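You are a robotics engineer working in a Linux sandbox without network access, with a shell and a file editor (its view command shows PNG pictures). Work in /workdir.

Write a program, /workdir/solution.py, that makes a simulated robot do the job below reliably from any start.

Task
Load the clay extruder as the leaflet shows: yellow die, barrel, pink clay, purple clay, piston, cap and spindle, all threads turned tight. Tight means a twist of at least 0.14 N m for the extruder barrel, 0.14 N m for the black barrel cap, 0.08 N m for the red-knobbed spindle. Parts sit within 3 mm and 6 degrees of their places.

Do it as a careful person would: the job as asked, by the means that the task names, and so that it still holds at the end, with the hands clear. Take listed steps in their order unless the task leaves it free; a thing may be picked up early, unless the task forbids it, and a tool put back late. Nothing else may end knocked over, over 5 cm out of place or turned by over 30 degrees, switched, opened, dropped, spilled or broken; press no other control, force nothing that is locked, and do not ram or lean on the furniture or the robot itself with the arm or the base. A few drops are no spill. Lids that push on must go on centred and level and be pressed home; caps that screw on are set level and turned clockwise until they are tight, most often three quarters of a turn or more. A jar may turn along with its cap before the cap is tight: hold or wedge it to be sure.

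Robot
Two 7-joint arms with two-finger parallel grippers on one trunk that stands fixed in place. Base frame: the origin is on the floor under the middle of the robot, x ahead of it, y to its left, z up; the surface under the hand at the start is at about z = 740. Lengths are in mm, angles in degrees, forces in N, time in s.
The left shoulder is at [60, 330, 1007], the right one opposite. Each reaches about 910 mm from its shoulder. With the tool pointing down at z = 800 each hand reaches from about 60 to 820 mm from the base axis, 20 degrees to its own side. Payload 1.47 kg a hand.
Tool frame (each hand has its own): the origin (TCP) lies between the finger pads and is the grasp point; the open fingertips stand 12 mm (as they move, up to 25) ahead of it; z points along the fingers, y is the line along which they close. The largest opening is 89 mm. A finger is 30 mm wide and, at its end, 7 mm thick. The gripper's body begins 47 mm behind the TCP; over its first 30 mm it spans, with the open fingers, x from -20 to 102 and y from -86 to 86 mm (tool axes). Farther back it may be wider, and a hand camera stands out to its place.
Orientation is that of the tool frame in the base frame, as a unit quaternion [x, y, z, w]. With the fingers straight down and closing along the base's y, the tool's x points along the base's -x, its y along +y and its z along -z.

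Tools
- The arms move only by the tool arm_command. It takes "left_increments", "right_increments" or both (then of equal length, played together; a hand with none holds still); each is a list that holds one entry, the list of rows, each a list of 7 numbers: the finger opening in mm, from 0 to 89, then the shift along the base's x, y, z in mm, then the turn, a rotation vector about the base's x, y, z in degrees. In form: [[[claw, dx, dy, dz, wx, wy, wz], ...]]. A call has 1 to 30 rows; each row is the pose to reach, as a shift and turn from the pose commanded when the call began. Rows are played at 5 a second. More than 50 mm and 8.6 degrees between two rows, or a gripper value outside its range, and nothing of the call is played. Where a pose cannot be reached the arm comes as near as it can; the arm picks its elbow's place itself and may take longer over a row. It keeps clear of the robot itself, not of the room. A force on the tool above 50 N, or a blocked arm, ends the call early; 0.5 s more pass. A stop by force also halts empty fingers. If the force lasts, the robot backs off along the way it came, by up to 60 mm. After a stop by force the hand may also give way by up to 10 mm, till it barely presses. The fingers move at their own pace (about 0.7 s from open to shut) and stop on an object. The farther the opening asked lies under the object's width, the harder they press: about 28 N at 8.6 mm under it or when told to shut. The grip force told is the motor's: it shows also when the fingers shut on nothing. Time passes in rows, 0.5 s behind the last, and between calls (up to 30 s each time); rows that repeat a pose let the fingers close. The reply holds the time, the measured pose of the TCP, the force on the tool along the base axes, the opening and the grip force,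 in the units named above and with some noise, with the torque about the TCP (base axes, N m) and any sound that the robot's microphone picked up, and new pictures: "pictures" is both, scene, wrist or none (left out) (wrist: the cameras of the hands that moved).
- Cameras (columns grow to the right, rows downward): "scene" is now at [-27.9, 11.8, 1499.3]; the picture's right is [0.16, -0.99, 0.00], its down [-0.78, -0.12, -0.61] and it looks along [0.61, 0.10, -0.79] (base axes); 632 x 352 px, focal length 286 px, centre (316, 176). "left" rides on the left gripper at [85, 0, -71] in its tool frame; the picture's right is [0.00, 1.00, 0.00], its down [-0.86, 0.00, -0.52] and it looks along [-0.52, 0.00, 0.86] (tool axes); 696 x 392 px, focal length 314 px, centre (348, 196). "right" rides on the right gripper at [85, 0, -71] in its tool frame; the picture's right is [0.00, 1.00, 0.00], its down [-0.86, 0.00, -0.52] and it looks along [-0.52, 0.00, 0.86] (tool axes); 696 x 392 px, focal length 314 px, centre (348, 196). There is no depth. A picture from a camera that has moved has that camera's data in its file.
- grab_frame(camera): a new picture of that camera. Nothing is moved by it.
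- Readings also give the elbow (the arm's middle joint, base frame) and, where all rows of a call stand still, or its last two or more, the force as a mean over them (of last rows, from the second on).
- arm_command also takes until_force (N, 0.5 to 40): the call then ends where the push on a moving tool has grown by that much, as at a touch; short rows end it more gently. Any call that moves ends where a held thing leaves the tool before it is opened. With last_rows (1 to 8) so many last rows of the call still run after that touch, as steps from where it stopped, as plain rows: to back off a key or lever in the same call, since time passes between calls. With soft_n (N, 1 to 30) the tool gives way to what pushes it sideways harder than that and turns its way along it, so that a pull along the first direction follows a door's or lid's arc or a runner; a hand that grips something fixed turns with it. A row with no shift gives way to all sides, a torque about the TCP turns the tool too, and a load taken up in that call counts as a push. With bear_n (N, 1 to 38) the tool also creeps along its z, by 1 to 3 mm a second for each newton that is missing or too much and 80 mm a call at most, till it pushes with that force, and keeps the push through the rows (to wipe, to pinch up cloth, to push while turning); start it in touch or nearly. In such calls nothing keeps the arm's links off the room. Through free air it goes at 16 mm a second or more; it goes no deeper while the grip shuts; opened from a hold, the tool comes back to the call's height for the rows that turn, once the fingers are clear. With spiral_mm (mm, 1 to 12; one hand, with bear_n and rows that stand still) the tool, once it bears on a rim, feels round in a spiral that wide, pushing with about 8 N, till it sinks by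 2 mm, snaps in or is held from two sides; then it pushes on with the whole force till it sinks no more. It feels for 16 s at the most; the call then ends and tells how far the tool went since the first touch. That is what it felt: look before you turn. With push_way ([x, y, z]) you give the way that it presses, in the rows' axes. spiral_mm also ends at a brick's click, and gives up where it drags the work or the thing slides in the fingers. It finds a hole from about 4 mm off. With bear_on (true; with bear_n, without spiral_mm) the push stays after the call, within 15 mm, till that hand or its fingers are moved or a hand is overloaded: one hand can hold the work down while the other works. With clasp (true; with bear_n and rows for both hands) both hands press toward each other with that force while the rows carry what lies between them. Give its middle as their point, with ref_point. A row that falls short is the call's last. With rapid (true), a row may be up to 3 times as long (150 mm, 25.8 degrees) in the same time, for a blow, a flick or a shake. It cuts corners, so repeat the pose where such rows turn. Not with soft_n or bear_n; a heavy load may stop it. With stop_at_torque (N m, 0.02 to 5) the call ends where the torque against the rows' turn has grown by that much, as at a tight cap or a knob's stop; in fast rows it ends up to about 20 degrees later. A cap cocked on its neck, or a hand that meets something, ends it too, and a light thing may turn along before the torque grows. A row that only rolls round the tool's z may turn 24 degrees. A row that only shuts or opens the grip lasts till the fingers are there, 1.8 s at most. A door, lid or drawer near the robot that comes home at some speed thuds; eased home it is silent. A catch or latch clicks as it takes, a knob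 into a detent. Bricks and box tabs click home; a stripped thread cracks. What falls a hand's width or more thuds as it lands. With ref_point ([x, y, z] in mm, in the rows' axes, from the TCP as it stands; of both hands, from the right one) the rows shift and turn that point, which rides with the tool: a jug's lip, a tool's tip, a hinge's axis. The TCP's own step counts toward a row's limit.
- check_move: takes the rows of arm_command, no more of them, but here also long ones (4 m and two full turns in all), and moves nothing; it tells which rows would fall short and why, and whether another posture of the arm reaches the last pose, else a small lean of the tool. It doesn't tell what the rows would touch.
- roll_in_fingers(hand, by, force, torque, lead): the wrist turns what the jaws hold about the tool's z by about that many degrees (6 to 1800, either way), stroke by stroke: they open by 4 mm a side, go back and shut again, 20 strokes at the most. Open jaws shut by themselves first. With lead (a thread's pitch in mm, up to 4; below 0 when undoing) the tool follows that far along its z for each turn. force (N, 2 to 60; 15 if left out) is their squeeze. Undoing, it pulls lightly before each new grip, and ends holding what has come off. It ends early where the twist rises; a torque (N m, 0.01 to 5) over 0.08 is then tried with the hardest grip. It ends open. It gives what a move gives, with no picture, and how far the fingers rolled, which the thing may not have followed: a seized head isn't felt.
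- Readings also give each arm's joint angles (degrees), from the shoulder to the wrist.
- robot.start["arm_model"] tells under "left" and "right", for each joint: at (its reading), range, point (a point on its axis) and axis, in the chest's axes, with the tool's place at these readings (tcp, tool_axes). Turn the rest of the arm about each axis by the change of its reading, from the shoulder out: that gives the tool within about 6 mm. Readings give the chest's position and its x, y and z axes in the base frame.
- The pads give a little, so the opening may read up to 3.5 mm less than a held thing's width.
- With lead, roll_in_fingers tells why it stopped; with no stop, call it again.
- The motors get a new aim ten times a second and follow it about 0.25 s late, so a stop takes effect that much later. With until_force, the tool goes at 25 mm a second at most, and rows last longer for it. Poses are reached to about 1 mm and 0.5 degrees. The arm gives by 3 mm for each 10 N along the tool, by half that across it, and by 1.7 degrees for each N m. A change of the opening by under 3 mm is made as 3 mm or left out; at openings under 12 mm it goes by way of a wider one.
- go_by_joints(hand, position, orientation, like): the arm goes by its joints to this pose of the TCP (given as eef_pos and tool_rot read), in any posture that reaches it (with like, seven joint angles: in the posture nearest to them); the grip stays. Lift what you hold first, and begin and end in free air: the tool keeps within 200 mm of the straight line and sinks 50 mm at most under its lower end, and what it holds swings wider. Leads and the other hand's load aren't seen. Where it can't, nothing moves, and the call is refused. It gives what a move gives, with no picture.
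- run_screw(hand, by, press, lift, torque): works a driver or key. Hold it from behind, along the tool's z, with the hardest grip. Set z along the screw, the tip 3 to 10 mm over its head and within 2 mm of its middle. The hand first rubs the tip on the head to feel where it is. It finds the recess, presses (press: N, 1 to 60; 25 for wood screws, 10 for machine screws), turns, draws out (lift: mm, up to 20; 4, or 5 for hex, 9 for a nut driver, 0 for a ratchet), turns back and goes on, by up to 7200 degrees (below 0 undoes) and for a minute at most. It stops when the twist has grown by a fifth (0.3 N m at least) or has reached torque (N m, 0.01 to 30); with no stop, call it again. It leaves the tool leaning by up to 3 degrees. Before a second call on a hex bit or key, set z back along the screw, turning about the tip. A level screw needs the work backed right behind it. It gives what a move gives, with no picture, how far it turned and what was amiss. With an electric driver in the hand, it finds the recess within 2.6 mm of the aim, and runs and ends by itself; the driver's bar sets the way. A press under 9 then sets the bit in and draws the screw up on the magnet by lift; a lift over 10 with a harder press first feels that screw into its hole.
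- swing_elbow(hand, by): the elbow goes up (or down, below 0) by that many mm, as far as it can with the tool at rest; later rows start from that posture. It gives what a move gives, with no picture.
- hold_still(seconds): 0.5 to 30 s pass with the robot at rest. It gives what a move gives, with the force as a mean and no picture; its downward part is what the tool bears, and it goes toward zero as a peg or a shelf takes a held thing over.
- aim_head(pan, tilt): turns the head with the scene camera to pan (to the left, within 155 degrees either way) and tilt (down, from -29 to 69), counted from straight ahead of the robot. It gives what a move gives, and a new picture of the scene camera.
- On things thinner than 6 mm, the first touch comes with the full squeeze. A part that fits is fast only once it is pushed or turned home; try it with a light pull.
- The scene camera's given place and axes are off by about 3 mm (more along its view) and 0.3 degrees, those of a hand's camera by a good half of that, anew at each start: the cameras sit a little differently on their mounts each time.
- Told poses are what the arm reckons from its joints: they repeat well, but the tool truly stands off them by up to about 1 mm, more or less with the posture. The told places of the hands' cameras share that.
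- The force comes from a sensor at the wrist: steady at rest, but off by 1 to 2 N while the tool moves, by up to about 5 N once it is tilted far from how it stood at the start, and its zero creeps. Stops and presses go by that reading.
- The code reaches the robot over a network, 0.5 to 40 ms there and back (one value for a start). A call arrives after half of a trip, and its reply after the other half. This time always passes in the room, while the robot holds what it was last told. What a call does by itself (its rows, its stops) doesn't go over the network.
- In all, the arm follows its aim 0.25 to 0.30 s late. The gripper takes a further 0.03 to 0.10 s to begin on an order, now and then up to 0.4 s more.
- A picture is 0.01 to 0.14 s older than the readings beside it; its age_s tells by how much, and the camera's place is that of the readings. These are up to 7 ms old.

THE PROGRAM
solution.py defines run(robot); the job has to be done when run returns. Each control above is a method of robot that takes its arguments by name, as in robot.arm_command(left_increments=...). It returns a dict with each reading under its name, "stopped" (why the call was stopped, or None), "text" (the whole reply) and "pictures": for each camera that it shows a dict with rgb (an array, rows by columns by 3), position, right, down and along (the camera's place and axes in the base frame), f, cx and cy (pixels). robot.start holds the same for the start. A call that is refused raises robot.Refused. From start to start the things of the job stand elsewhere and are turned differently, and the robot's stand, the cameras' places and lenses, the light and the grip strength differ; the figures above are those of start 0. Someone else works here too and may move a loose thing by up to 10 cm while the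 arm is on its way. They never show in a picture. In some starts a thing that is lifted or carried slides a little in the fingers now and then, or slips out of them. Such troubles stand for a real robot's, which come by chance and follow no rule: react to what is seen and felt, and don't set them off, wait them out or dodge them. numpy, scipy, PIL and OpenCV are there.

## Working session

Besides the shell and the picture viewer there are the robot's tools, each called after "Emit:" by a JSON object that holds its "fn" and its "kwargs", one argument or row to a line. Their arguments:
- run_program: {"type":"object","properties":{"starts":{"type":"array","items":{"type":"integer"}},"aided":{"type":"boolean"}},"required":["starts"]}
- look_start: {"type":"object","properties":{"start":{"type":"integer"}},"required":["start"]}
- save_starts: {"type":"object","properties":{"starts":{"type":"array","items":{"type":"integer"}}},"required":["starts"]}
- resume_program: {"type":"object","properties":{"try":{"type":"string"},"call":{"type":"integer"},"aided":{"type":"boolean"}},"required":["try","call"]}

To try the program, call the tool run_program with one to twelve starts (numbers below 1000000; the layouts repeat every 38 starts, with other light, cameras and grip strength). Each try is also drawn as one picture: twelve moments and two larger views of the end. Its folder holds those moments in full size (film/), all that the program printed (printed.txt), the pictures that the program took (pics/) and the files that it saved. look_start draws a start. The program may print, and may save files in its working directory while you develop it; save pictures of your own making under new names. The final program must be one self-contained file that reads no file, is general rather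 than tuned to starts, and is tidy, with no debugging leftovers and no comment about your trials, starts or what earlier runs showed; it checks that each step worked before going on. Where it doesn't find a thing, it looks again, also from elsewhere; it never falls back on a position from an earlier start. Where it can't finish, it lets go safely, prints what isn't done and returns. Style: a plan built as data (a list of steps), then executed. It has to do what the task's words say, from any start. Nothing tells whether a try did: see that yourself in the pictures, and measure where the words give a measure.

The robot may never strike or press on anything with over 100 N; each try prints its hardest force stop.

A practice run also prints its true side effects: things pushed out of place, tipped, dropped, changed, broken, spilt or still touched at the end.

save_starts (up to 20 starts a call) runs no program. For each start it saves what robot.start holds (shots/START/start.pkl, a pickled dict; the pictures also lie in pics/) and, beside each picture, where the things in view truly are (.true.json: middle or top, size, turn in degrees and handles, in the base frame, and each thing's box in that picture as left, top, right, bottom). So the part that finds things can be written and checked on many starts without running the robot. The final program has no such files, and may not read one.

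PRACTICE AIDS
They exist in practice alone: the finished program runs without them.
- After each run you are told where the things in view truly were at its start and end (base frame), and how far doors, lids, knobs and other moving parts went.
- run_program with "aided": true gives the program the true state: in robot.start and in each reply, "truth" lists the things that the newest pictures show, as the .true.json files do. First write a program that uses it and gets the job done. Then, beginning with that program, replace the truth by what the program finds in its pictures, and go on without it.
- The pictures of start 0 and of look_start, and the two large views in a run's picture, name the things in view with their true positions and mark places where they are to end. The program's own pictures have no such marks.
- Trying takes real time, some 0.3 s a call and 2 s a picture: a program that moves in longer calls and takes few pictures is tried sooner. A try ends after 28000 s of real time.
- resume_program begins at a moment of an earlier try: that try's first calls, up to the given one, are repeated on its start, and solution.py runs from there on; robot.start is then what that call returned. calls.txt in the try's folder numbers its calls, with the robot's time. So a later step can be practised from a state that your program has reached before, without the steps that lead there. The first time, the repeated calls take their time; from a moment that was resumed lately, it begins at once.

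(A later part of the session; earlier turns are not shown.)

View /workdir/v/a.png

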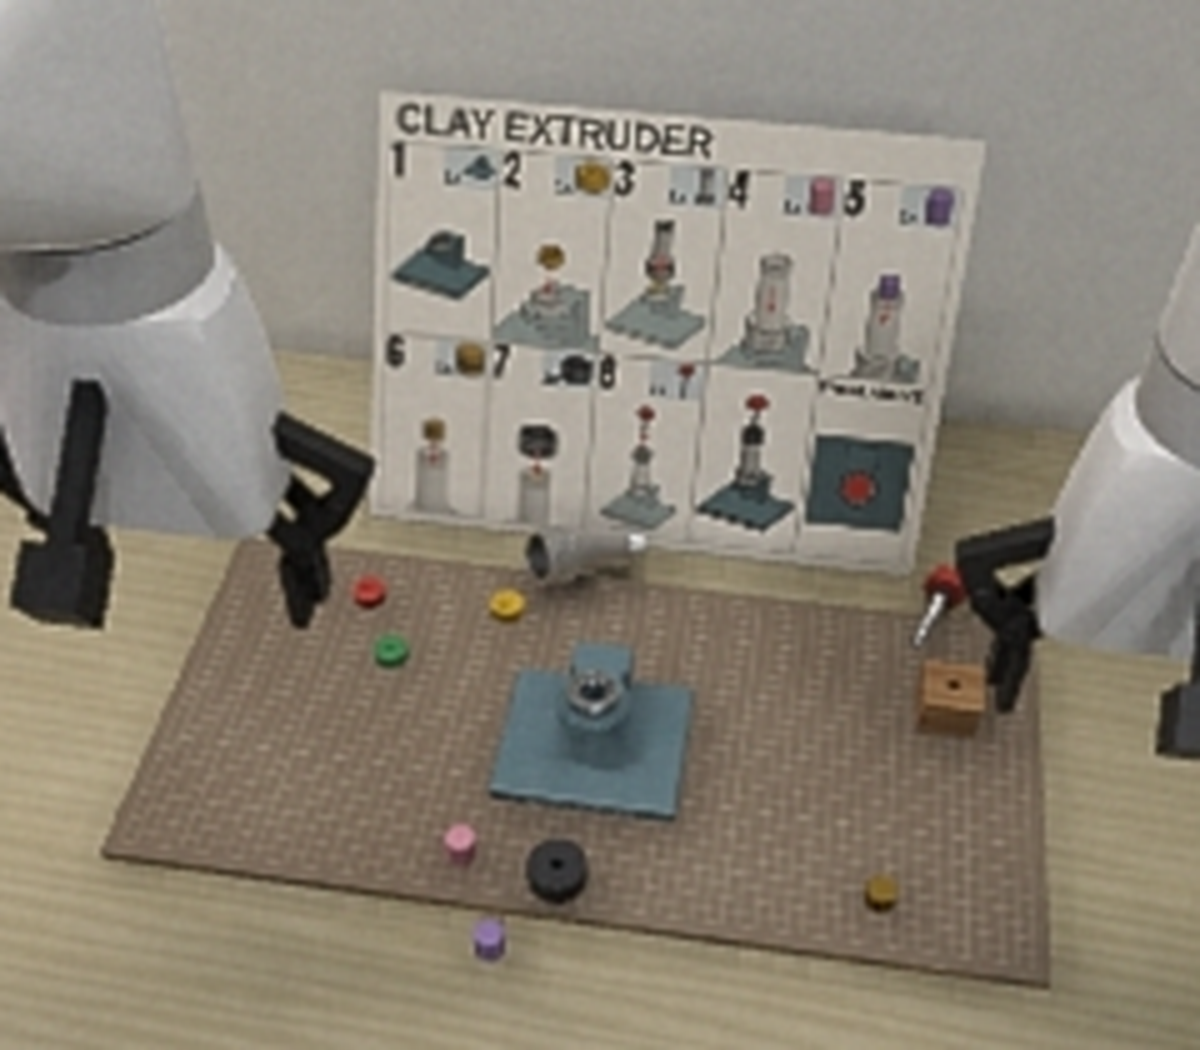

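View /workdir/v/b.png

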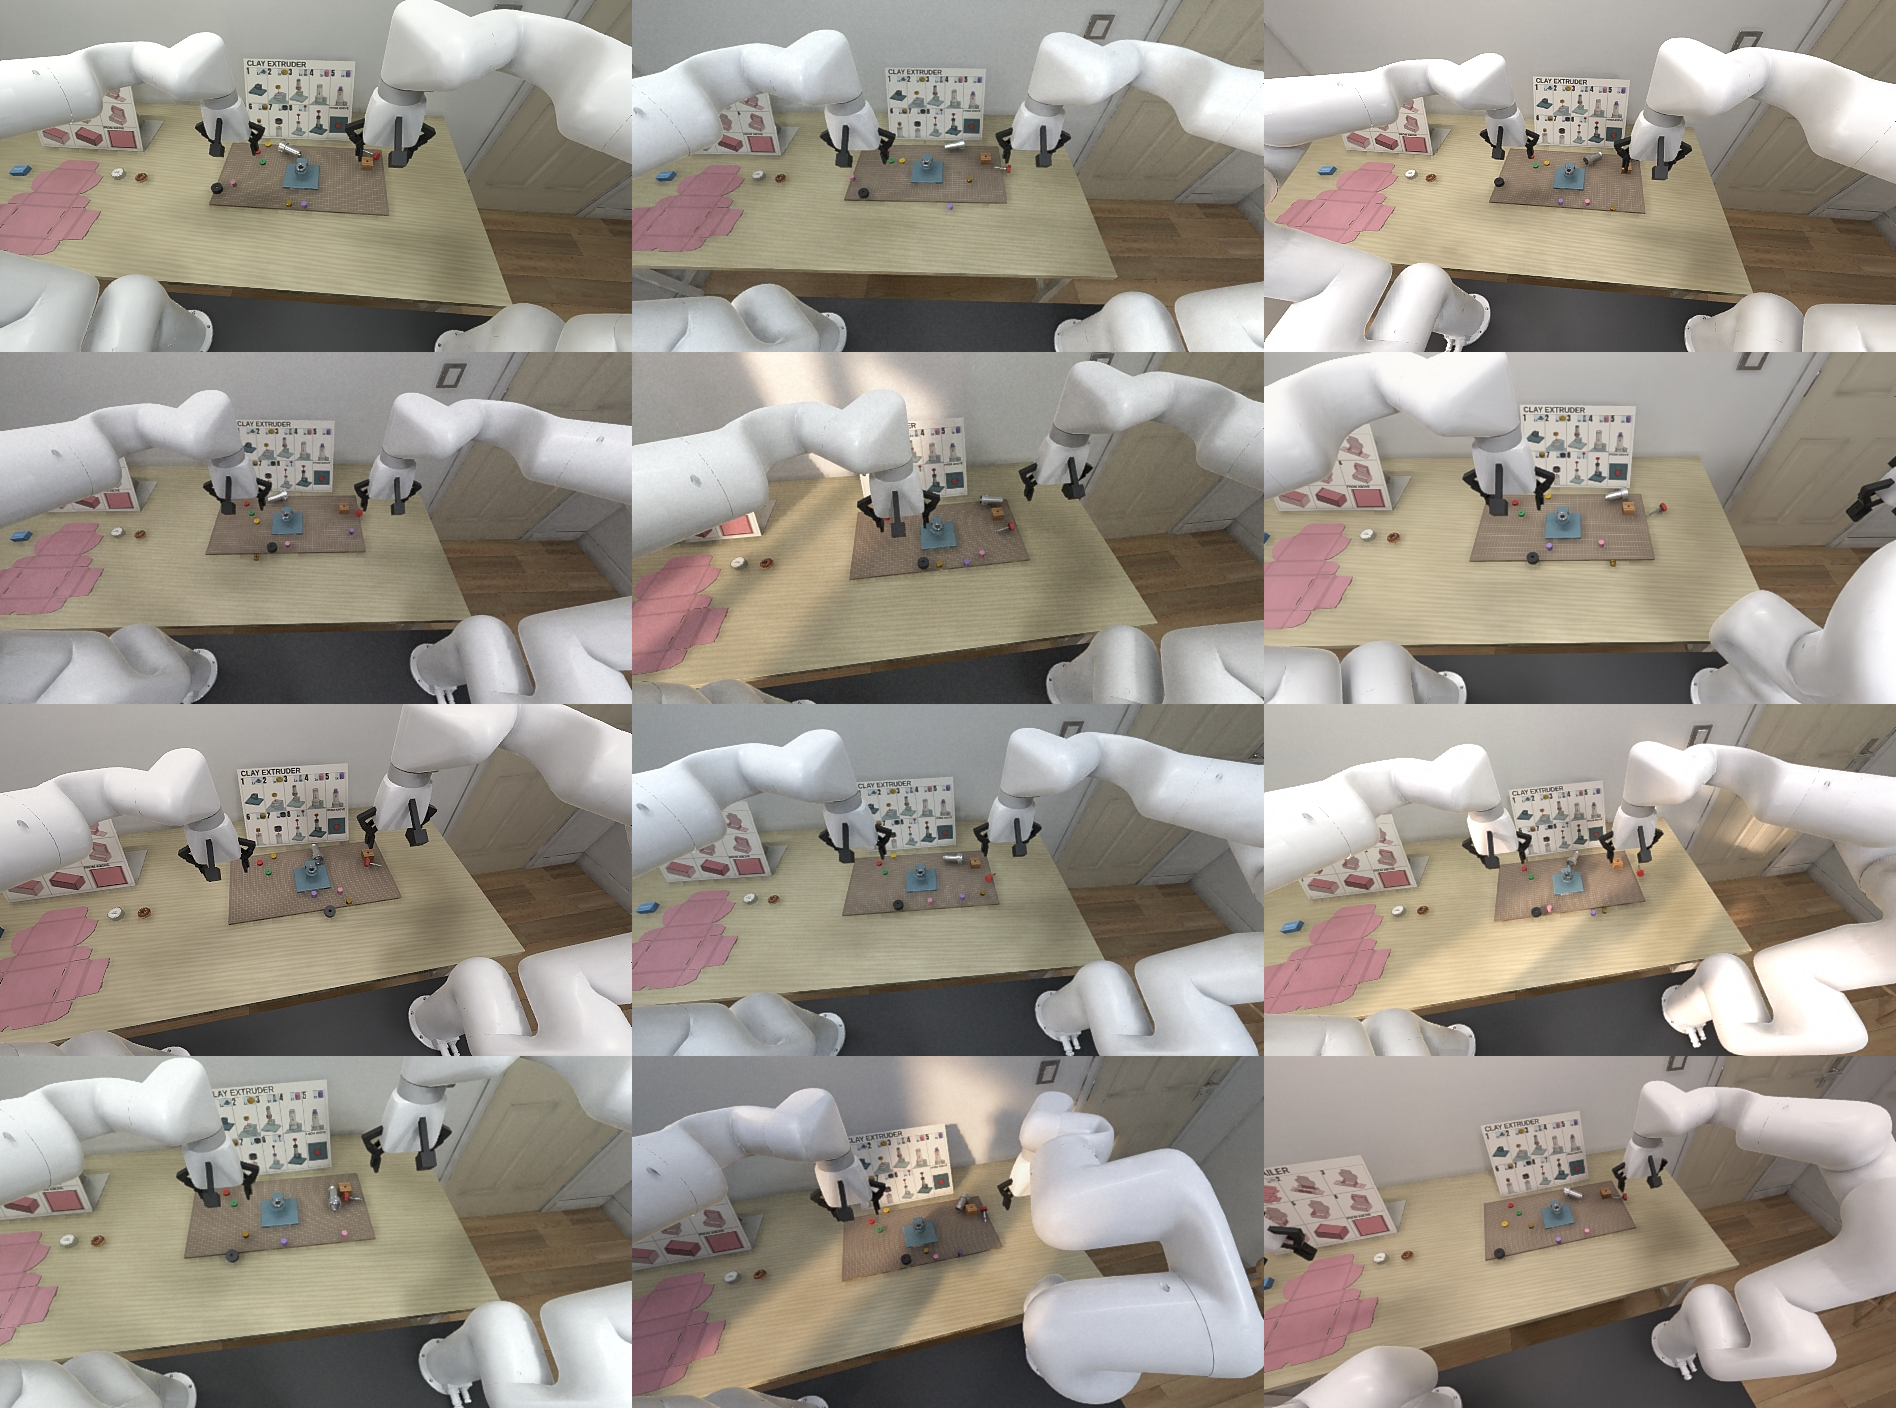

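```bash
cd /workdir; cat > tab2.py <<'E'
import json,pickle,glob
D=[]
for i in range(38):
    T={}
    for c in ['scene','left','right']:
        for t in json.load(open(f'shots/{i}/pics/000_{c}.true.json'))['things']:
            T[t['name']]=t
    D.append(T)
def f(T,n):
    if n not in T: return ' '*22+'-'
    t=T[n]; c=t['centre']; return '%4d %4d %3d y%4d t%3d'%(c[0],c[1],c[2],t['yaw'],t['tilt'])
print('board | die | barrel | spindle')
for i,T in enumerate(D):
    b=T['brown work board']
    print('%2d'%i,'%d %4d %d'%(b['centre'][0],b['centre'][1],b['yaw']),'|',f(T,'yellow hair die'),'|',f(T,'extruder barrel'),'|',f(T,'red-knobbed spindle'))
print('pink purple piston cap')
for i,T in enumerate(D):
    print('%2d'%i,'|'.join(f(T,n) for n in ['pink clay slug','purple clay slug','brass piston','black barrel cap']))
print(set((tuple(a-b for a,b in zip(T['extruder stand']['centre'],T['brown work board']['centre'])),T['extruder stand']['yaw']) for T in D))
E
python3 tab2.py
```

```text
board | die | barrel | spindle
 0 595  100 -90 |  697  182 754 y 118 t  0 |  755  133 765 y  45 t105 |  742 -124 755 y 160 t 86
 1 595  100 -90 |  736  251 754 y  10 t  0 |  700  157 768 y -57 t 96 |  708 -154 760 y  15 t 77
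 2 645  100 -90 |  689  210 754 y-117 t  0 |  775   -5 768 y 100 t 96 |  659 -200 755 y  77 t 86
 3 595  100 -90 |  658  209 754 y -21 t  0 |  697    9 768 y  11 t 96 |  712 -170 760 y -87 t 76
 4 595  100 -90 |  593  227 754 y  39 t  0 |  722  151 768 y  58 t 96 |  640 -209 756 y -59 t 67
 5 595  -50 -90 |  751  111 751 y  44 t 40 |  727 -279 768 y -37 t 96 |  580 -294 760 y  62 t 77
 6 595   50 -90 |  726  112 754 y-174 t  0 |  720 -147 768 y  93 t 96 |  653 -294 751 y  10 t 76
 7 595 -100 -90 |  720   30 754 y  -8 t  0 |  694 -137 768 y   2 t 96 |  604 -344 760 y -72 t 77
 8 595   50 -90 |  734  175 754 y -18 t  0 |  686  -92 768 y  60 t 96 |  577 -244 757 y -67 t 69
 9 595  -50 -90 |  750  131 752 y -87 t 41 |  711  -94 768 y -92 t 96 |  609 -379 751 y -49 t 77
10 595   50 -90 |  744  144 754 y-158 t  0 |  616 -140 768 y  36 t 96 |  610 -206 760 y -60 t 77
11 595  -50 -90 |  743   69 754 y -85 t  0 |  699 -257 768 y 142 t 96 |  612 -331 760 y 171 t 76
12 645 -100 -90 |  642  116 754 y -61 t  0 |  732 -196 768 y -86 t 96 |  670 -388 755 y -16 t 86
13 595  100 -90 |  714  214 754 y   9 t  0 |  579  219 768 y 173 t 96 |  628 -186 760 y -14 t 77
14 595 -100 -90 |  694 -165 754 y-174 t  0 |  720 -277 768 y 135 t 96 |  695 -357 760 y  22 t 77
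15 595    0 -90 |  587   87 754 y  94 t  0 |  730  131 768 y  97 t 96 |  587 -230 760 y  68 t 76
16 645    0 -90 |  632  142 754 y -29 t  0 |  741  -84 768 y -12 t 96 |  666 -285 760 y 161 t 77
17 595   50 -90 |  582  199 754 y-101 t  0 |  749  -64 764 y  62 t105 |  745 -175 756 y  24 t 67
18 595   50 -90 |  613  150 754 y  28 t  0 |  722    4 768 y 121 t 96 |  559 -240 755 y 120 t 86
19 595    0 -90 |  607  204 754 y  25 t  0 |  777  116 759 y  -7 t 96 |  561 -264 760 y-114 t 77
20 595  100 -90 |  750  105 752 y 112 t 46 |  661  -69 768 y 180 t 96 |  699 -139 760 y 125 t 77
21 595    0 -90 |  718    3 754 y-145 t  0 |  685   89 768 y   1 t 96 |  589 -242 760 y-164 t 77
22 595 -100 -90 |  725  -19 754 y 102 t  0 |  696 -194 768 y  90 t 96 |  682 -377 760 y-175 t 76
23 595    0 -90 |  739  196 754 y-166 t  0 |  686   22 768 y-114 t 96 |  717 -276 760 y -77 t 77
24 595   50 -90 |  751   64 751 y 127 t 38 |  705 -131 768 y  61 t 96 |  696 -213 760 y 133 t 77
25 595   50 -90 |  642  162 754 y 136 t  0 |  754  -59 763 y -31 t 88 |  658 -229 760 y-165 t 76
26 645  150 -90 |  728  131 754 y -56 t  0 |  671   47 768 y-130 t 96 |  768 -136 758 y-113 t 72
27 595  100 -90 |  736   -7 754 y 103 t  0 |  692  231 768 y-141 t 96 |  653 -213 756 y -69 t 67
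28 645  100 -90 |  734  237 754 y   0 t  0 |  777   61 768 y -19 t 96 |  627 -265 751 y  59 t 76
29 595  100 -90 |  741  176 754 y-179 t  0 |  648  -69 768 y -99 t 96 |  683 -237 751 y -60 t 77
30 595  100 -90 |  595  258 754 y 149 t  0 |  687   80 768 y 118 t 96 |  672 -237 751 y -40 t 77
31 645  -50 -90 |  715   34 754 y -93 t  0 |  728 -222 768 y -20 t 95 |  699 -322 760 y 166 t 76
32 645   50 -90 |  734  195 754 y  -9 t  0 |  772   -5 768 y-148 t 96 |  628 -178 760 y 175 t 77
33 595   50 -90 |  739   50 754 y   2 t  0 |  618  -62 768 y-114 t 96 |  605 -281 751 y -39 t 77
34 595   50 -90 |  585  192 754 y 138 t  0 |  682   29 768 y 176 t 96 |  614 -264 756 y -66 t 67
35 595    0 -90 |  584  117 754 y 112 t  0 |  609 -116 768 y 147 t 96 |  614 -265 760 y-166 t 77
36 645  150 -90 |  726  119 754 y 160 t  0 |  624  -74 768 y-130 t 96 |  746 -136 760 y -48 t 77
37 595  100 -90 |  575  216 754 y  58 t  0 |  715  -67 768 y 112 t 96 |  627 -169 760 y -37 t 77
pink purple piston cap
 0  479  169 760 y-135 t  0| 418  139 751 y-155 t  0| 487  -95 757 y 167 t  0| 471  106 758 y  99 t  0
 1  528  335 760 y  30 t  0| 457   79 760 y   6 t  0| 460  130 757 y -75 t  0| 504  387 758 y   4 t  0
 2  588  389 760 y  57 t  0| 471    7 751 y  68 t  0| 592  -66 757 y-130 t  0| 518  329 758 y 131 t  0
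 3  466   19 760 y  -4 t  0| 459  120 760 y -61 t  0| 449  -79 757 y 128 t  0| 534  383 758 y 124 t  0
 4  473   94 760 y  75 t  0| 530 -154 760 y  60 t  0| 423  207 750 y  88 t 90| 462  152 758 y-117 t  0
 5  479 -189 760 y 126 t  0| 450 -132 760 y  29 t  0| 458  -42 757 y   4 t  0| 469   10 758 y  21 t  0
 6  499  -78 760 y -83 t  0| 488   93 760 y-124 t  0| 429 -112 750 y -90 t 90| 446  144 758 y -57 t  0
 7  501 -188 760 y-116 t  0| 503  -95 760 y -94 t  0| 455 -209 757 y  60 t  0| 429 -136 754 y-178 t 16
 8  471   18 760 y 150 t  0| 480 -107 760 y  88 t  0| 494 -191 757 y -38 t  0| 466  140 758 y 154 t  0
 9  462   35 760 y  83 t  0| 420 -129 751 y  51 t  0| 424 -174 748 y 165 t  0| 454   88 758 y  40 t  0
10  463 -150 760 y-137 t  0| 456   41 760 y -38 t  0| 502  161 757 y-143 t  0| 430  201 754 y  82 t 17
11  452  -88 760 y  29 t  0| 450 -179 760 y-154 t  0| 491  -58 757 y -94 t  0| 472   20 758 y   6 t  0
12  515 -195 760 y -60 t  0| 503  -78 760 y 119 t  0| 604   14 757 y 104 t  0| 502  145 758 y-163 t  0
13  485   37 760 y-111 t  0| 426   87 751 y -66 t  0| 510  186 757 y   8 t  0| 490  386 758 y-117 t  0
14  424 -285 751 y-123 t  0| 456  -12 760 y -36 t  0| 526 -372 757 y  -7 t  0| 508  189 758 y  50 t  0
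15  461  -61 760 y -71 t  0| 470  -23 760 y-144 t  0| 482 -287 757 y  31 t  0| 446   78 758 y -90 t  0
16  513 -174 760 y   8 t  0| 571 -289 760 y 179 t  0| 541   78 757 y -13 t  0| 565  291 758 y-134 t  0
17  449  115 760 y -57 t  0| 423  -73 751 y  34 t  0| 522  233 757 y -78 t  0| 510  309 758 y  35 t  0
18  416  137 749 y  79 t 90| 501 -128 760 y  10 t  0| 452   73 757 y 173 t  0| 507  297 758 y 167 t  0
19  420  -69 749 y -80 t 90| 521  -91 760 y-105 t  0| 419  133 748 y 152 t  0| 505  242 758 y  37 t  0
20  534  396 760 y  58 t  0| 528 -194 760 y -58 t  0| 481   24 757 y -18 t  0| 553  222 758 y  -2 t  0
21  413  107 749 y -87 t 90| 456   47 760 y  19 t  0| 481  184 757 y  68 t  0| 447  240 758 y 137 t  0
22  414  122 749 y  88 t 90| 477  -82 760 y -44 t  0| 466 -228 757 y -55 t  0| 493   93 758 y -34 t  0
23  485  188 760 y 127 t  0| 453  -75 760 y -47 t  0| 460   77 757 y -86 t  0| 459  250 758 y-169 t  0
24  470  311 760 y 135 t  0| 485   24 760 y  40 t  0| 417  -56 748 y 149 t  0| 532  328 758 y  28 t  0
25  477 -145 760 y  34 t  0| 485  -15 760 y -46 t  0| 516 -156 757 y-102 t  0| 473  212 758 y  27 t  0
26  543  300 760 y  61 t  0| 523   11 760 y  64 t  0| 469  127 748 y-131 t  0| 523  245 758 y 114 t  0
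27  467  208 760 y  75 t  0| 488   33 760 y  86 t  0| 528 -177 757 y -88 t  0| 489  373 758 y -70 t  0
28  461  147 749 y -87 t 90| 468  -66 751 y -39 t  0| 532   98 757 y 167 t  0| 522  313 758 y 130 t  0
29  470  158 760 y  51 t  0| 449  -98 760 y  28 t  0| 453 -145 757 y  -2 t  0| 541  263 758 y-141 t  0
30  419  170 749 y  81 t 90| 497   70 760 y 110 t  0| 419   25 748 y -79 t  0| 552  376 758 y -56 t  0
31  530 -139 760 y 142 t  0| 575 -208 760 y -74 t  0| 524 -288 757 y-116 t  0| 521  195 758 y-157 t  0
32  475  216 751 y -42 t  0| 473   32 751 y  10 t  0| 575 -205 757 y -83 t  0| 552  -78 758 y-163 t  0
33  495 -138 760 y-168 t  0| 432   70 749 y  90 t 90| 418  -46 748 y 127 t  0| 440  187 757 y  99 t 29
34  454 -119 760 y 179 t  0| 416  -86 749 y 100 t 90| 553 -248 757 y-152 t  0| 458   17 758 y -81 t  0
35  447   69 760 y  -2 t  0| 455 -222 760 y -76 t  0| 510 -104 757 y  83 t  0| 432  156 755 y  38 t 18
36  472  337 751 y 164 t  0| 509 -122 760 y-114 t  0| 475  -76 750 y  88 t 90| 559  388 758 y -15 t  0
37  527    6 760 y  91 t  0| 498  168 760 y-104 t  0| 462 -154 757 y-100 t  0| 467  286 758 y 116 t  0
{((-14.0, 0.0, 24.0), -90.0)}
```

Emit:
{"fn": "look_start", "kwargs": {
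  "start": 5
}}

```text
time: 0.0
left_eef_pos: [389.6, 40.9, 1053.2]
left_tool_rot: [0.0, 1.0, -0.001, 0.001]
left_wrist_force: [0.0, 0.0, 0.0]
left_torque: [0.0, 0.0, 0.0]
left_gripper_width: 88.7
left_grip_force: 0.0
left_joint angles: [37.0, -8.1, 4.0, 111.5, 0.6, 76.4, -139.2]
left_elbow: [66.0, 321.0, 1304.0]
right_eef_pos: [436.4, -316.0, 1061.7]
right_tool_rot: [-0.002, 1.0, -0.001, 0.001]
right_wrist_force: [0.0, 0.0, 0.0]
right_torque: [0.0, 0.0, 0.0]
right_gripper_width: 88.7
right_grip_force: 0.0
right_joint angles: [61.2, -31.6, -45.4, 120.4, -22.2, 83.5, -157.2]
right_elbow: [34.0, -455.1, 1276.1]
chest position: [-0.0, -0.2, 1007.2]
chest axes: [[1.0, 0.0004, 0.0], [-0.0004, 1.0, 0.0], [0.0, 0.0, 1.0]]
head pan, tilt: [-7.4, 49.5]
pictures: runs/003_start5/pics/000_scene.png, runs/003_start5/pics/000_right.png, runs/003_start5/pics/000_left.png
```

```bash
cd /workdir; mkdir -p dev; cat > dev/base.py <<'E'
import numpy as np, pickle, json
from scipy.spatial.transform import Rotation as Rot
np.set_printoptions(precision=2, suppress=True, linewidth=160)
DOWN = np.array([[-1.,0,0],[0,1,0],[0,0,-1]])
def rz(a): return Rot.from_euler('z',a,degrees=True).as_matrix()
def rv(v): return Rot.from_rotvec(v,degrees=True).as_matrix()
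class Bot:
    def __init__(s, robot):
        s.r=robot; s.last=robot.start; s.claw={h:min(89,robot.start[h+'_gripper_width']) for h in('left','right')}; s.n=0
    def call(s,name,**k):
        out=getattr(s.r,name)(**k)
        if 'left_eef_pos' in out: s.last=out
        return out
    def pose(s,h):
        return np.array(s.last[h+'_eef_pos']), Rot.from_quat(s.last[h+'_tool_rot']).as_matrix()
    def rows(s,h,p,R,claw,step=45,turn=8,hold=0):
        p0,R0=s.pose(h)
        d=np.array(p)-p0; w=Rot.from_matrix(R@R0.T).as_rotvec(degrees=True)
        n=int(max(1,np.ceil(np.linalg.norm(d)/step),np.ceil(np.linalg.norm(w)/turn)))
        return [[float(claw),*map(float,d*k/n),*map(float,w*k/n)] for k in list(range(1,n+1))+[n]*hold]
    def go(s,h,p,R=None,claw=None,step=45,turn=8,hold=0,**k):
        if R is None: R=s.pose(h)[1]
        if claw is not None: s.claw[h]=claw
        rows=s.rows(h,p,R,s.claw[h],step,turn,hold)
        while len(rows)>30:
            s.call('arm_command',**{h+'_increments':[rows[:30]]},**k)
            rows=s.rows(h,p,R,s.claw[h],step,turn,hold)
        out=s.call('arm_command',**{h+'_increments':[rows]},**k)
        p1,R1=s.pose(h)
        print('go',h,np.array(p),'err',p1-p,'%.2f'%np.degrees(Rot.from_matrix(R1@R.T).magnitude()),'F',out[h+'_wrist_force'],'T',out[h+'_torque'],'w',out[h+'_gripper_width'],out[h+'_grip_force'],'J',out[h+'_joint angles'],out['stopped'],'t',out['time'])
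        return out
    def snap(s,h,tag=''):
        out=s.r.grab_frame(camera=h)
        pic=out['pictures'][h]
        pickle.dump(dict(pic=pic,truth=out.get('truth'),pose=s.pose(h) if h!='scene' else None,width=s.last.get(h+'_gripper_width')),open('snap_%02d_%s.pkl'%(s.n,tag),'wb')); s.n+=1
        return out
CAM=np.array([85.,0,-71]); ALONG=np.array([-.516,0,.857])
def view(target,dist,yaw=0,pitch=0):
    R=rz(yaw)@rv([0,-pitch,0])@DOWN
    return np.array(target)-R@(CAM+ALONG*dist),R
E
cat > dev/e1.py <<'E'
def run(robot):
    b=Bot(robot)
    print(robot.start['truth'])
    T={t['name']:np.array(t['centre']) for t in robot.start['truth']} if isinstance(robot.start['truth'],list) else None
    st=T['extruder stand']
    b.go('right',[400,-300,1020])
    h='left'
    top=np.array([st[0],st[1],817])
    b.go(h,*view(top,220)); o=b.snap(h,'stand'); print(o.keys(), o['text'])
    b.go(h,*view(top,150)); b.snap(h,'stand')
    b.go(h,*view(top,150,0,-25)); b.snap(h,'stand')
    b.go(h,*view(top,170,-60,20)); b.snap(h,'stand')
    b.go(h,[600,100,950],rv([0,-40,0])@DOWN); b.snap(h,'leaflet')
    b.go(h,[680,160,900],rv([0,-45,0])@DOWN); b.snap(h,'leaflet')
    b.go(h,[680,40,900],rv([0,-45,0])@DOWN); b.snap(h,'leaflet')
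    b.go(h,[600,100,950],DOWN)
    for n in ['extruder barrel','yellow hair die','pink clay slug','black barrel cap','brass piston']:
        p,R=view(T[n],165)
        b.go(h,[p[0],p[1],900],R)
        b.go(h,p,R); b.snap(h,n.split()[-1])
        b.go(h,[p[0],p[1],900],R)
    b.go(h,[400,300,1000])
    h='right'
    for yaw in (0,70):
        p,R=view(T['red-knobbed spindle'],190,yaw)
        b.go(h,[p[0],p[1],900],R)
        b.go(h,p,R); b.snap(h,'spindle')
        b.go(h,[p[0],p[1],900],R)
E
cat dev/base.py dev/e1.py > solution.py
```

```text
(no output)
```

Emit:
{"fn": "run_program", "kwargs": {
  "starts": [3],
  "aided": true
}}

```text
start 3: the program ran to its end; ended at 50 s after 45 calls; force stops 0; side effects: none; picture: runs/004_start3/film.png
truly, at the start (base frame, mm): yellow hair die middle [658.0, 209.0, 754.0], turned -21.0 degrees; pink clay slug middle [466.0, 19.0, 760.0], turned -4.0 degrees; purple clay slug middle [459.0, 120.0, 760.0], turned -61.0 degrees; brass piston middle [449.0, -79.0, 757.0], turned 128.0 degrees; extruder barrel middle [697.0, 9.0, 768.0], turned 11.0 degrees; black barrel cap middle [534.0, 383.0, 758.0], turned 124.0 degrees; red-knobbed spindle middle [712.0, -170.0, 760.0], turned -87.0 degrees; green rope die middle [640.0, 255.0, 754.0], turned -90.0 degrees; extruder stand middle [581.0, 100.0, 783.0], turned -90.0 degrees; brown work board middle [595.0, 100.0, 759.0], turned -90.0 degrees; red ribbon die middle [695.0, 285.0, 754.0], turned -90.0 degrees
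truly, at the end (base frame, mm): yellow hair die middle [658.0, 209.0, 754.0], turned -21.0 degrees; pink clay slug middle [466.0, 19.0, 760.0], turned -4.0 degrees; purple clay slug middle [459.0, 120.0, 760.0], turned -61.0 degrees; brass piston middle [449.0, -79.0, 757.0], turned 128.0 degrees; extruder barrel middle [697.0, 9.0, 768.0], turned 11.0 degrees; black barrel cap middle [534.0, 383.0, 758.0], turned 124.0 degrees; red-knobbed spindle middle [712.0, -170.0, 760.0], turned -87.0 degrees; extruder leaflet middle [885.0, 82.0, 873.0], turned -89.0 degrees; extruder stand middle [581.0, 100.0, 783.0], turned -90.0 degrees; brown work board middle [595.0, 100.0, 759.0], turned -90.0 degrees; green rope die middle [640.0, 255.0, 754.0], turned -90.0 degrees; red ribbon die middle [695.0, 285.0, 754.0], turned -90.0 degrees
J [151.0, -75.0, -88.7, 111.3, -75.5, 86.2, -98.4] None t 26.4
go left [465.86  19.   900.  ] err [ 0.44  1.1  -0.3 ] 0.34 F [0.0, 0.2, -0.2] T [-0.03, 0.0, 0.0] w 88.8 0.1 J [150.5, -71.2, -81.6, 108.3, -69.6, 91.5, -99.4] None t 28.2
go left [533.86 383.   900.  ] err [-0.86 -0.9  -0.6 ] 0.16 F [0.0, -0.6, -0.4] T [0.08, 0.0, 0.0] w 88.8 0.1 J [103.3, -80.2, -74.7, 115.4, -74.5, 99.2, -138.7] None t 30.5
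go left [533.86 383.   828.4 ] err [ 0.34 -0.1  -0.  ] 0.58 F [0.0, -0.3, 0.0] T [0.04, 0.0, 0.0] w 88.8 0.1 J [102.5, -84.6, -82.6, 118.7, -81.6, 94.2, -138.6] None t 31.6
go left [533.86 383.   900.  ] err [-0.16  0.1   0.6 ] 0.20 F [0.2, -0.3, -0.1] T [0.04, 0.03, 0.0] w 88.8 0.0 J [103.3, -80.3, -74.6, 115.3, -74.6, 99.4, -138.7] None t 32.7
go left [448.86 -79.   900.  ] err [0.64 1.   0.6 ] 0.20 F [-0.1, -0.1, -0.3] T [0.01, -0.02, 0.0] w 88.8 0.1 J [168.9, -69.8, -86.5, 95.0, -69.7, 91.6, -95.0] None t 36.2
go left [448.86 -79.   827.4 ] err [-0.36 -0.8  -0.2 ] 0.16 F [0.0, -0.2, -0.1] T [0.03, 0.01, 0.0] w 88.8 0.0 J [168.7, -74.2, -92.9, 98.7, -74.7, 84.8, -93.6] None t 37.2
go left [448.86 -79.   900.  ] err [ 0.64 -0.1  -0.7 ] 0.16 F [0.2, -0.3, -0.3] T [0.04, 0.02, 0.0] w 88.8 0.1 J [169.0, -70.1, -86.5, 94.9, -69.9, 91.5, -95.1] None t 38.9
go left [ 400  300 1000] err [-1.1 -0.3  0.1] 0.26 F [0.2, -0.6, -0.4] T [0.08, 0.04, 0.01] w 88.8 0.1 J [102.8, -83.1, -51.9, 130.0, -58.0, 112.8, -118.0] None t 41.2
go right [ 698.96 -170.    900.  ] err [0.04 0.2  0.4 ] 0.11 F [0.6, -0.1, 0.2] T [0.02, 0.1, -0.01] w 88.8 0.0 J [28.4, 43.9, -23.2, 67.7, 16.7, 71.6, -174.3] None t 44.3
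go right [ 698.96 -170.    851.83] err [ 0.24 -0.7  -0.73] 0.11 F [0.6, 0.1, -0.2] T [-0.02, 0.09, 0.0] w 88.8 0.1 J [28.1, 46.1, -21.7, 71.9, 17.1, 65.1, -174.8] None t 46.0
go right [ 698.96 -170.    900.  ] err [-0.06  0.1   0.1 ] 0.36 F [0.6, -0.3, -0.7] T [0.03, 0.08, 0.0] w 88.8 0.0 J [27.5, 43.5, -21.6, 67.9, 15.5, 71.3, -173.2] None t 46.9
go right [ 707.54 -182.25  900.  ] err [-3.64  5.85  0.8 ] 33.38 F [-0.1, 0.5, 0.3] T [-0.05, -0.01, 0.01] w 88.8 0.0 J [-21.4, 80.3, 99.7, 61.3, -86.0, 103.3, -175.4] None t 49.0
go right [ 707.54 -182.25  851.83] err [-3.74  5.85 48.87] 33.38 F [0.1, 0.2, 0.0] T [-0.03, 0.0, 0.0] w 88.8 0.0 J [-21.4, 80.3, 99.7, 61.4, -86.0, 103.3, -175.3] None t 49.7
go right [ 707.54 -182.25  900.  ] err [-3.74  5.95  0.6 ] 33.38 F [0.0, 0.1, 0.2] T [-0.01, -0.01, 0.0] w 88.8 0.0 J [-21.4, 80.3, 99.7, 61.4, -86.0, 103.3, -175.3] None t 50.5
```

```bash
cd /workdir; ls runs/004_start3 runs/004_start3/*/ | head -80; cut -c1-260 runs/004_start3/printed.txt | head -50; cat runs/004_start3/calls.txt | cut -c1-200 | head
```

```text
runs/004_start3:
calls.txt
film
film.png
pics
printed.txt
snap_00_stand.pkl
snap_01_stand.pkl
snap_02_stand.pkl
snap_03_stand.pkl
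snap_04_leaflet.pkl
snap_05_leaflet.pkl
snap_06_leaflet.pkl
snap_07_barrel.pkl
snap_08_die.pkl
snap_09_slug.pkl
snap_10_cap.pkl
snap_11_piston.pkl
snap_12_spindle.pkl
snap_13_spindle.pkl
solution.py

runs/004_start3/film/:
00_0s.png
01_6s.png
02_12s.png
03_12s.png
04_17s.png
05_23s.png
06_28s.png
07_36s.png
08_41s.png
09_41s.png
10_47s.png
11_50s.png

runs/004_start3/pics/:
000_left.json
000_left.png
000_right.json
000_right.png
000_scene.json
000_scene.png
003_left.json
003_left.png
005_left.json
005_left.png
008_left.json
008_left.png
010_left.json
010_left.png
012_left.json
012_left.png
015_left.json
015_left.png
017_left.json
017_left.png
022_left.json
022_left.png
026_left.json
026_left.png
031_left.json
031_left.png
036_left.json
036_left.png
041_left.json
041_left.png
047_right.json
047_right.png
052_right.json
052_right.png
[{'name': 'yellow hair die', 'centre': [658.0, 209.0, 754.0], 'size': [24.0, 24.0, 11.0], 'yaw': -21.0, 'tilt': 0, 'foot_top_z': [749.0, 760.0]}, {'name': 'pink clay slug', 'centre': [466.0, 19.0, 760.0], 'size': [19.0, 19.0, 22.0], 'yaw': -4.0, 'tilt': 0, 'fo
go right [ 400 -300 1020] err [ 0.1 -0.6 -0.1] 0.23 F [0.3, 0.4, 0.1] T [-0.05, 0.04, 0.0] w 88.8 0.0 J [50.3, -34.5, -36.0, 132.8, -19.8, 77.0, -156.2] None t 1.6
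go left [552.48 100.   934.54] err [ 0.32 -0.7   0.36] 0.36 F [0.2, -0.3, 0.0] T [0.03, 0.02, 0.0] w 88.8 0.1 J [150.5, -32.1, -113.2, 100.5, -31.4, 69.1, -133.9] None t 3.1
dict_keys(['stopped', 'text', 'taken', 'truth', 'pictures']) taken
go left [588.6  100.   874.55] err [ 0.4   0.3  -1.45] 0.34 F [-0.1, -0.2, -0.1] T [0.02, -0.03, 0.0] w 88.8 0.1 J [157.7, -40.5, -121.7, 96.9, -38.0, 64.4, -132.9] None t 4.3
go left [612.21 100.   865.95] err [-2.11 -0.9   0.15] 0.41 F [-0.7, -0.9, -0.2] T [0.1, -0.05, -0.04] w 88.8 0.0 J [175.2, -78.4, -93.6, 42.8, -62.3, 115.2, -137.3] None t 6.1
go left [566.95 124.34 886.26] err [1.55 0.66 1.64] 0.52 F [0.2, 0.0, -0.3] T [-0.02, 0.03, -0.04] w 88.8 0.1 J [128.7, -94.4, -74.9, 116.1, -89.3, 85.3, -175.2] None t 8.6
go left [600 100 950] err [ 0.3  0.3 -0.4] 0.29 F [0.0, -0.1, -0.9] T [0.0, -0.12, -0.01] w 88.8 0.1 J [135.8, -83.0, -74.7, 123.2, -115.1, 90.7, -102.5] None t 10.8
go left [680 160 900] err [-0.5 -0.6 -0.2] 0.49 F [-0.6, -0.6, -0.3] T [0.05, -0.12, 0.03] w 88.8 0.0 J [130.7, -88.4, -83.4, 117.3, -127.3, 79.1, -109.6] None t 12.0
go left [680  40 900] err [ 1.3  1.3 -0.4] 0.36 F [0.1, 0.1, -0.8] T [-0.01, -0.12, -0.02] w 88.8 0.0 J [150.7, -86.7, -84.3, 105.5, -129.1, 84.1, -102.6] None t 13.1
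go left [600 100 950] err [-1.1 -0.7  0.3] 0.36 F [0.4, 0.3, 0.0] T [-0.05, 0.04, 0.0] w 88.8 0.0 J [155.4, -83.3, -68.1, 83.6, -85.4, 112.0, -118.8] None t 15.1
go left [696.86   9.   900.  ] err [-28.96  26.    14.6 ] 0.41 F [-0.1, -0.9, 0.1] T [0.11, -0.01, 0.0] w 88.8 0.1 J [175.7, -73.6, -90.9, 52.9, -76.1, 99.2, -130.8] None t 16.5
go left [696.86   9.   838.4 ] err [-27.76  25.4   72.6 ] 0.38 F [-0.2, -0.3, 0.0] T [0.04, -0.03, 0.0] w 88.8 0.1 J [175.7, -73.9, -91.0, 52.9, -76.3, 98.8, -130.7] None t 17.2
go left [696.86   9.   900.  ] err [-27.66  25.7   10.7 ] 0.38 F [-0.1, -0.2, -0.2] T [0.03, -0.01, 0.0] w 88.8 0.0 J [175.6, -73.9, -91.0, 53.0, -76.3, 98.8, -130.7] None t 18.0
go left [657.86 209.   900.  ] err [ 0.04 -2.5  -1.3 ] 0.54 F [-0.2, -0.4, 0.0] T [0.05, -0.03, 0.0] w 88.8 0.1 J [143.2, -73.5, -86.9, 81.8, -74.1, 94.8, -133.6] None t 20.1
go left [657.86 209.   824.4 ] err [ 1.04 -0.1   1.  ] 0.38 F [0.1, -0.1, 0.8] T [0.0, 0.0, -0.01] w 88.8 0.1 J [142.3, -79.6, -91.0, 85.2, -79.5, 90.1, -132.3] None t 21.1
go left [657.86 209.   900.  ] err [-0.46  1.6  -0.5 ] 0.47 F [-0.2, -0.2, -0.1] T [0.03, -0.03, 0.0] w 88.8 0.2 J [143.0, -73.6, -86.7, 81.7, -74.2, 95.6, -134.4] None t 22.8
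go left [465.86  19.   900.  ] err [0.64 0.8  0.2 ] 0.43 F [0.2, -0.1, 0.1] T [0.01, 0.02, 0.0] w 88.8 0.0 J [150.3, -70.6, -81.9, 108.3, -69.2, 91.0, -99.6] None t 25.5
go left [465.86  19.   830.4 ] err [-0.36 -0.7   0.5 ] 0.43 F [-0.1, -0.3, 0.0] T [0.04, -0.02, 0.0] w 88.8 0.0 J [151.0, -75.0, -88.7, 111.3, -75.5, 86.2, -98.4] None t 26.4
go left [465.86  19.   900.  ] err [ 0.44  1.1  -0.3 ] 0.34 F [0.0, 0.2, -0.2] T [-0.03, 0.0, 0.0] w 88.8 0.1 J [150.5, -71.2, -81.6, 108.3, -69.6, 91.5, -99.4] None t 28.2
go left [533.86 383.   900.  ] err [-0.86 -0.9  -0.6 ] 0.16 F [0.0, -0.6, -0.4] T [0.08, 0.0, 0.0] w 88.8 0.1 J [103.3, -80.2, -74.7, 115.4, -74.5, 99.2, -138.7] None t 30.5
go left [533.86 383.   828.4 ] err [ 0.34 -0.1  -0.  ] 0.58 F [0.0, -0.3, 0.0] T [0.04, 0.0, 0.0] w 88.8 0.1 J [102.5, -84.6, -82.6, 118.7, -81.6, 94.2, -138.6] None t 31.6
go left [533.86 383.   900.  ] err [-0.16  0.1   0.6 ] 0.20 F [0.2, -0.3, -0.1] T [0.04, 0.03, 0.0] w 88.8 0.0 J [103.3, -80.3, -74.6, 115.3, -74.6, 99.4, -138.7] None t 32.7
go left [448.86 -79.   900.  ] err [0.64 1.   0.6 ] 0.20 F [-0.1, -0.1, -0.3] T [0.01, -0.02, 0.0] w 88.8 0.1 J [168.9, -69.8, -86.5, 95.0, -69.7, 91.6, -95.0] None t 36.2
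go left [448.86 -79.   827.4 ] err [-0.36 -0.8  -0.2 ] 0.16 F [0.0, -0.2, -0.1] T [0.03, 0.01, 0.0] w 88.8 0.0 J [168.7, -74.2, -92.9, 98.7, -74.7, 84.8, -93.6] None t 37.2
go left [448.86 -79.   900.  ] err [ 0.64 -0.1  -0.7 ] 0.16 F [0.2, -0.3, -0.3] T [0.04, 0.02, 0.0] w 88.8 0.1 J [169.0, -70.1, -86.5, 94.9, -69.9, 91.5, -95.1] None t 38.9
go left [ 400  300 1000] err [-1.1 -0.3  0.1] 0.26 F [0.2, -0.6, -0.4] T [0.08, 0.04, 0.01] w 88.8 0.1 J [102.8, -83.1, -51.9, 130.0, -58.0, 112.8, -118.0] None t 41.2
go right [ 698.96 -170.    900.  ] err [0.04 0.2  0.4 ] 0.11 F [0.6, -0.1, 0.2] T [0.02, 0.1, -0.01] w 88.8 0.0 J [28.4, 43.9, -23.2, 67.7, 16.7, 71.6, -174.3] None t 44.3
go right [ 698.96 -170.    851.83] err [ 0.24 -0.7  -0.73] 0.11 F [0.6, 0.1, -0.2] T [-0.02, 0.09, 0.0] w 88.8 0.1 J [28.1, 46.1, -21.7, 71.9, 17.1, 65.1, -174.8] None t 46.0
go right [ 698.96 -170.    900.  ] err [-0.06  0.1   0.1 ] 0.36 F [0.6, -0.3, -0.7] T [0.03, 0.08, 0.0] w 88.8 0.0 J [27.5, 43.5, -21.6, 67.9, 15.5, 71.3, -173.2] None t 46.9
go right [ 707.54 -182.25  900.  ] err [-3.64  5.85  0.8 ] 33.38 F [-0.1, 0.5, 0.3] T [-0.05, -0.01, 0.01] w 88.8 0.0 J [-21.4, 80.3, 99.7, 61.3, -86.0, 103.3, -175.4] None t 49.0
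go right [ 707.54 -182.25  851.83] err [-3.74  5.85 48.87] 33.38 F [0.1, 0.2, 0.0] T [-0.03, 0.0, 0.0] w 88.8 0.0 J [-21.4, 80.3, 99.7, 61.4, -86.0, 103.3, -175.3] None t 49.7
go right [ 707.54 -182.25  900.  ] err [-3.74  5.95  0.6 ] 33.38 F [0.0, 0.1, 0.2] T [-0.01, -0.01, 0.0] w 88.8 0.0 J [-21.4, 80.3, 99.7, 61.4, -86.0, 103.3, -175.3] None t 50.5
1 1.6 s arm_command
2 3.1 s arm_command
3 3.1 s grab_frame
4 4.3 s arm_command
5 4.3 s grab_frame
6 6.1 s arm_command
7 6.1 s grab_frame
8 8.6 s arm_command
9 8.7 s grab_frame
10 10.8 s arm_command
```

```bash
cd /workdir; python3 -c "
from PIL import Image
d='runs/004_start3/pics/'
def sheet(names,out,cols=2):
    ims=[Image.open(d+n+'.png') for n in names]
    M=Image.new('RGB',(696*cols,392*((len(ims)+cols-1)//cols)))
    for k,i in enumerate(ims): M.paste(i,((k%cols)*696,(k//cols)*392))
    M.save(out)
sheet(['003_left','005_left','008_left','010_left','022_left','026_left'],'v/a.png')
sheet(['031_left','036_left','041_left','047_right'],'v/c.png')
ims=[Image.open(d+n+'.png').rotate(180).resize((1392,784),Image.LANCZOS) for n in ['015_left','017_left']]
M=Image.new('RGB',(1392,1568)); M.paste(ims[0],(0,0)); M.paste(ims[1],(0,784)); M.save('v/b.png')
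"
```

```text
(no output)
```

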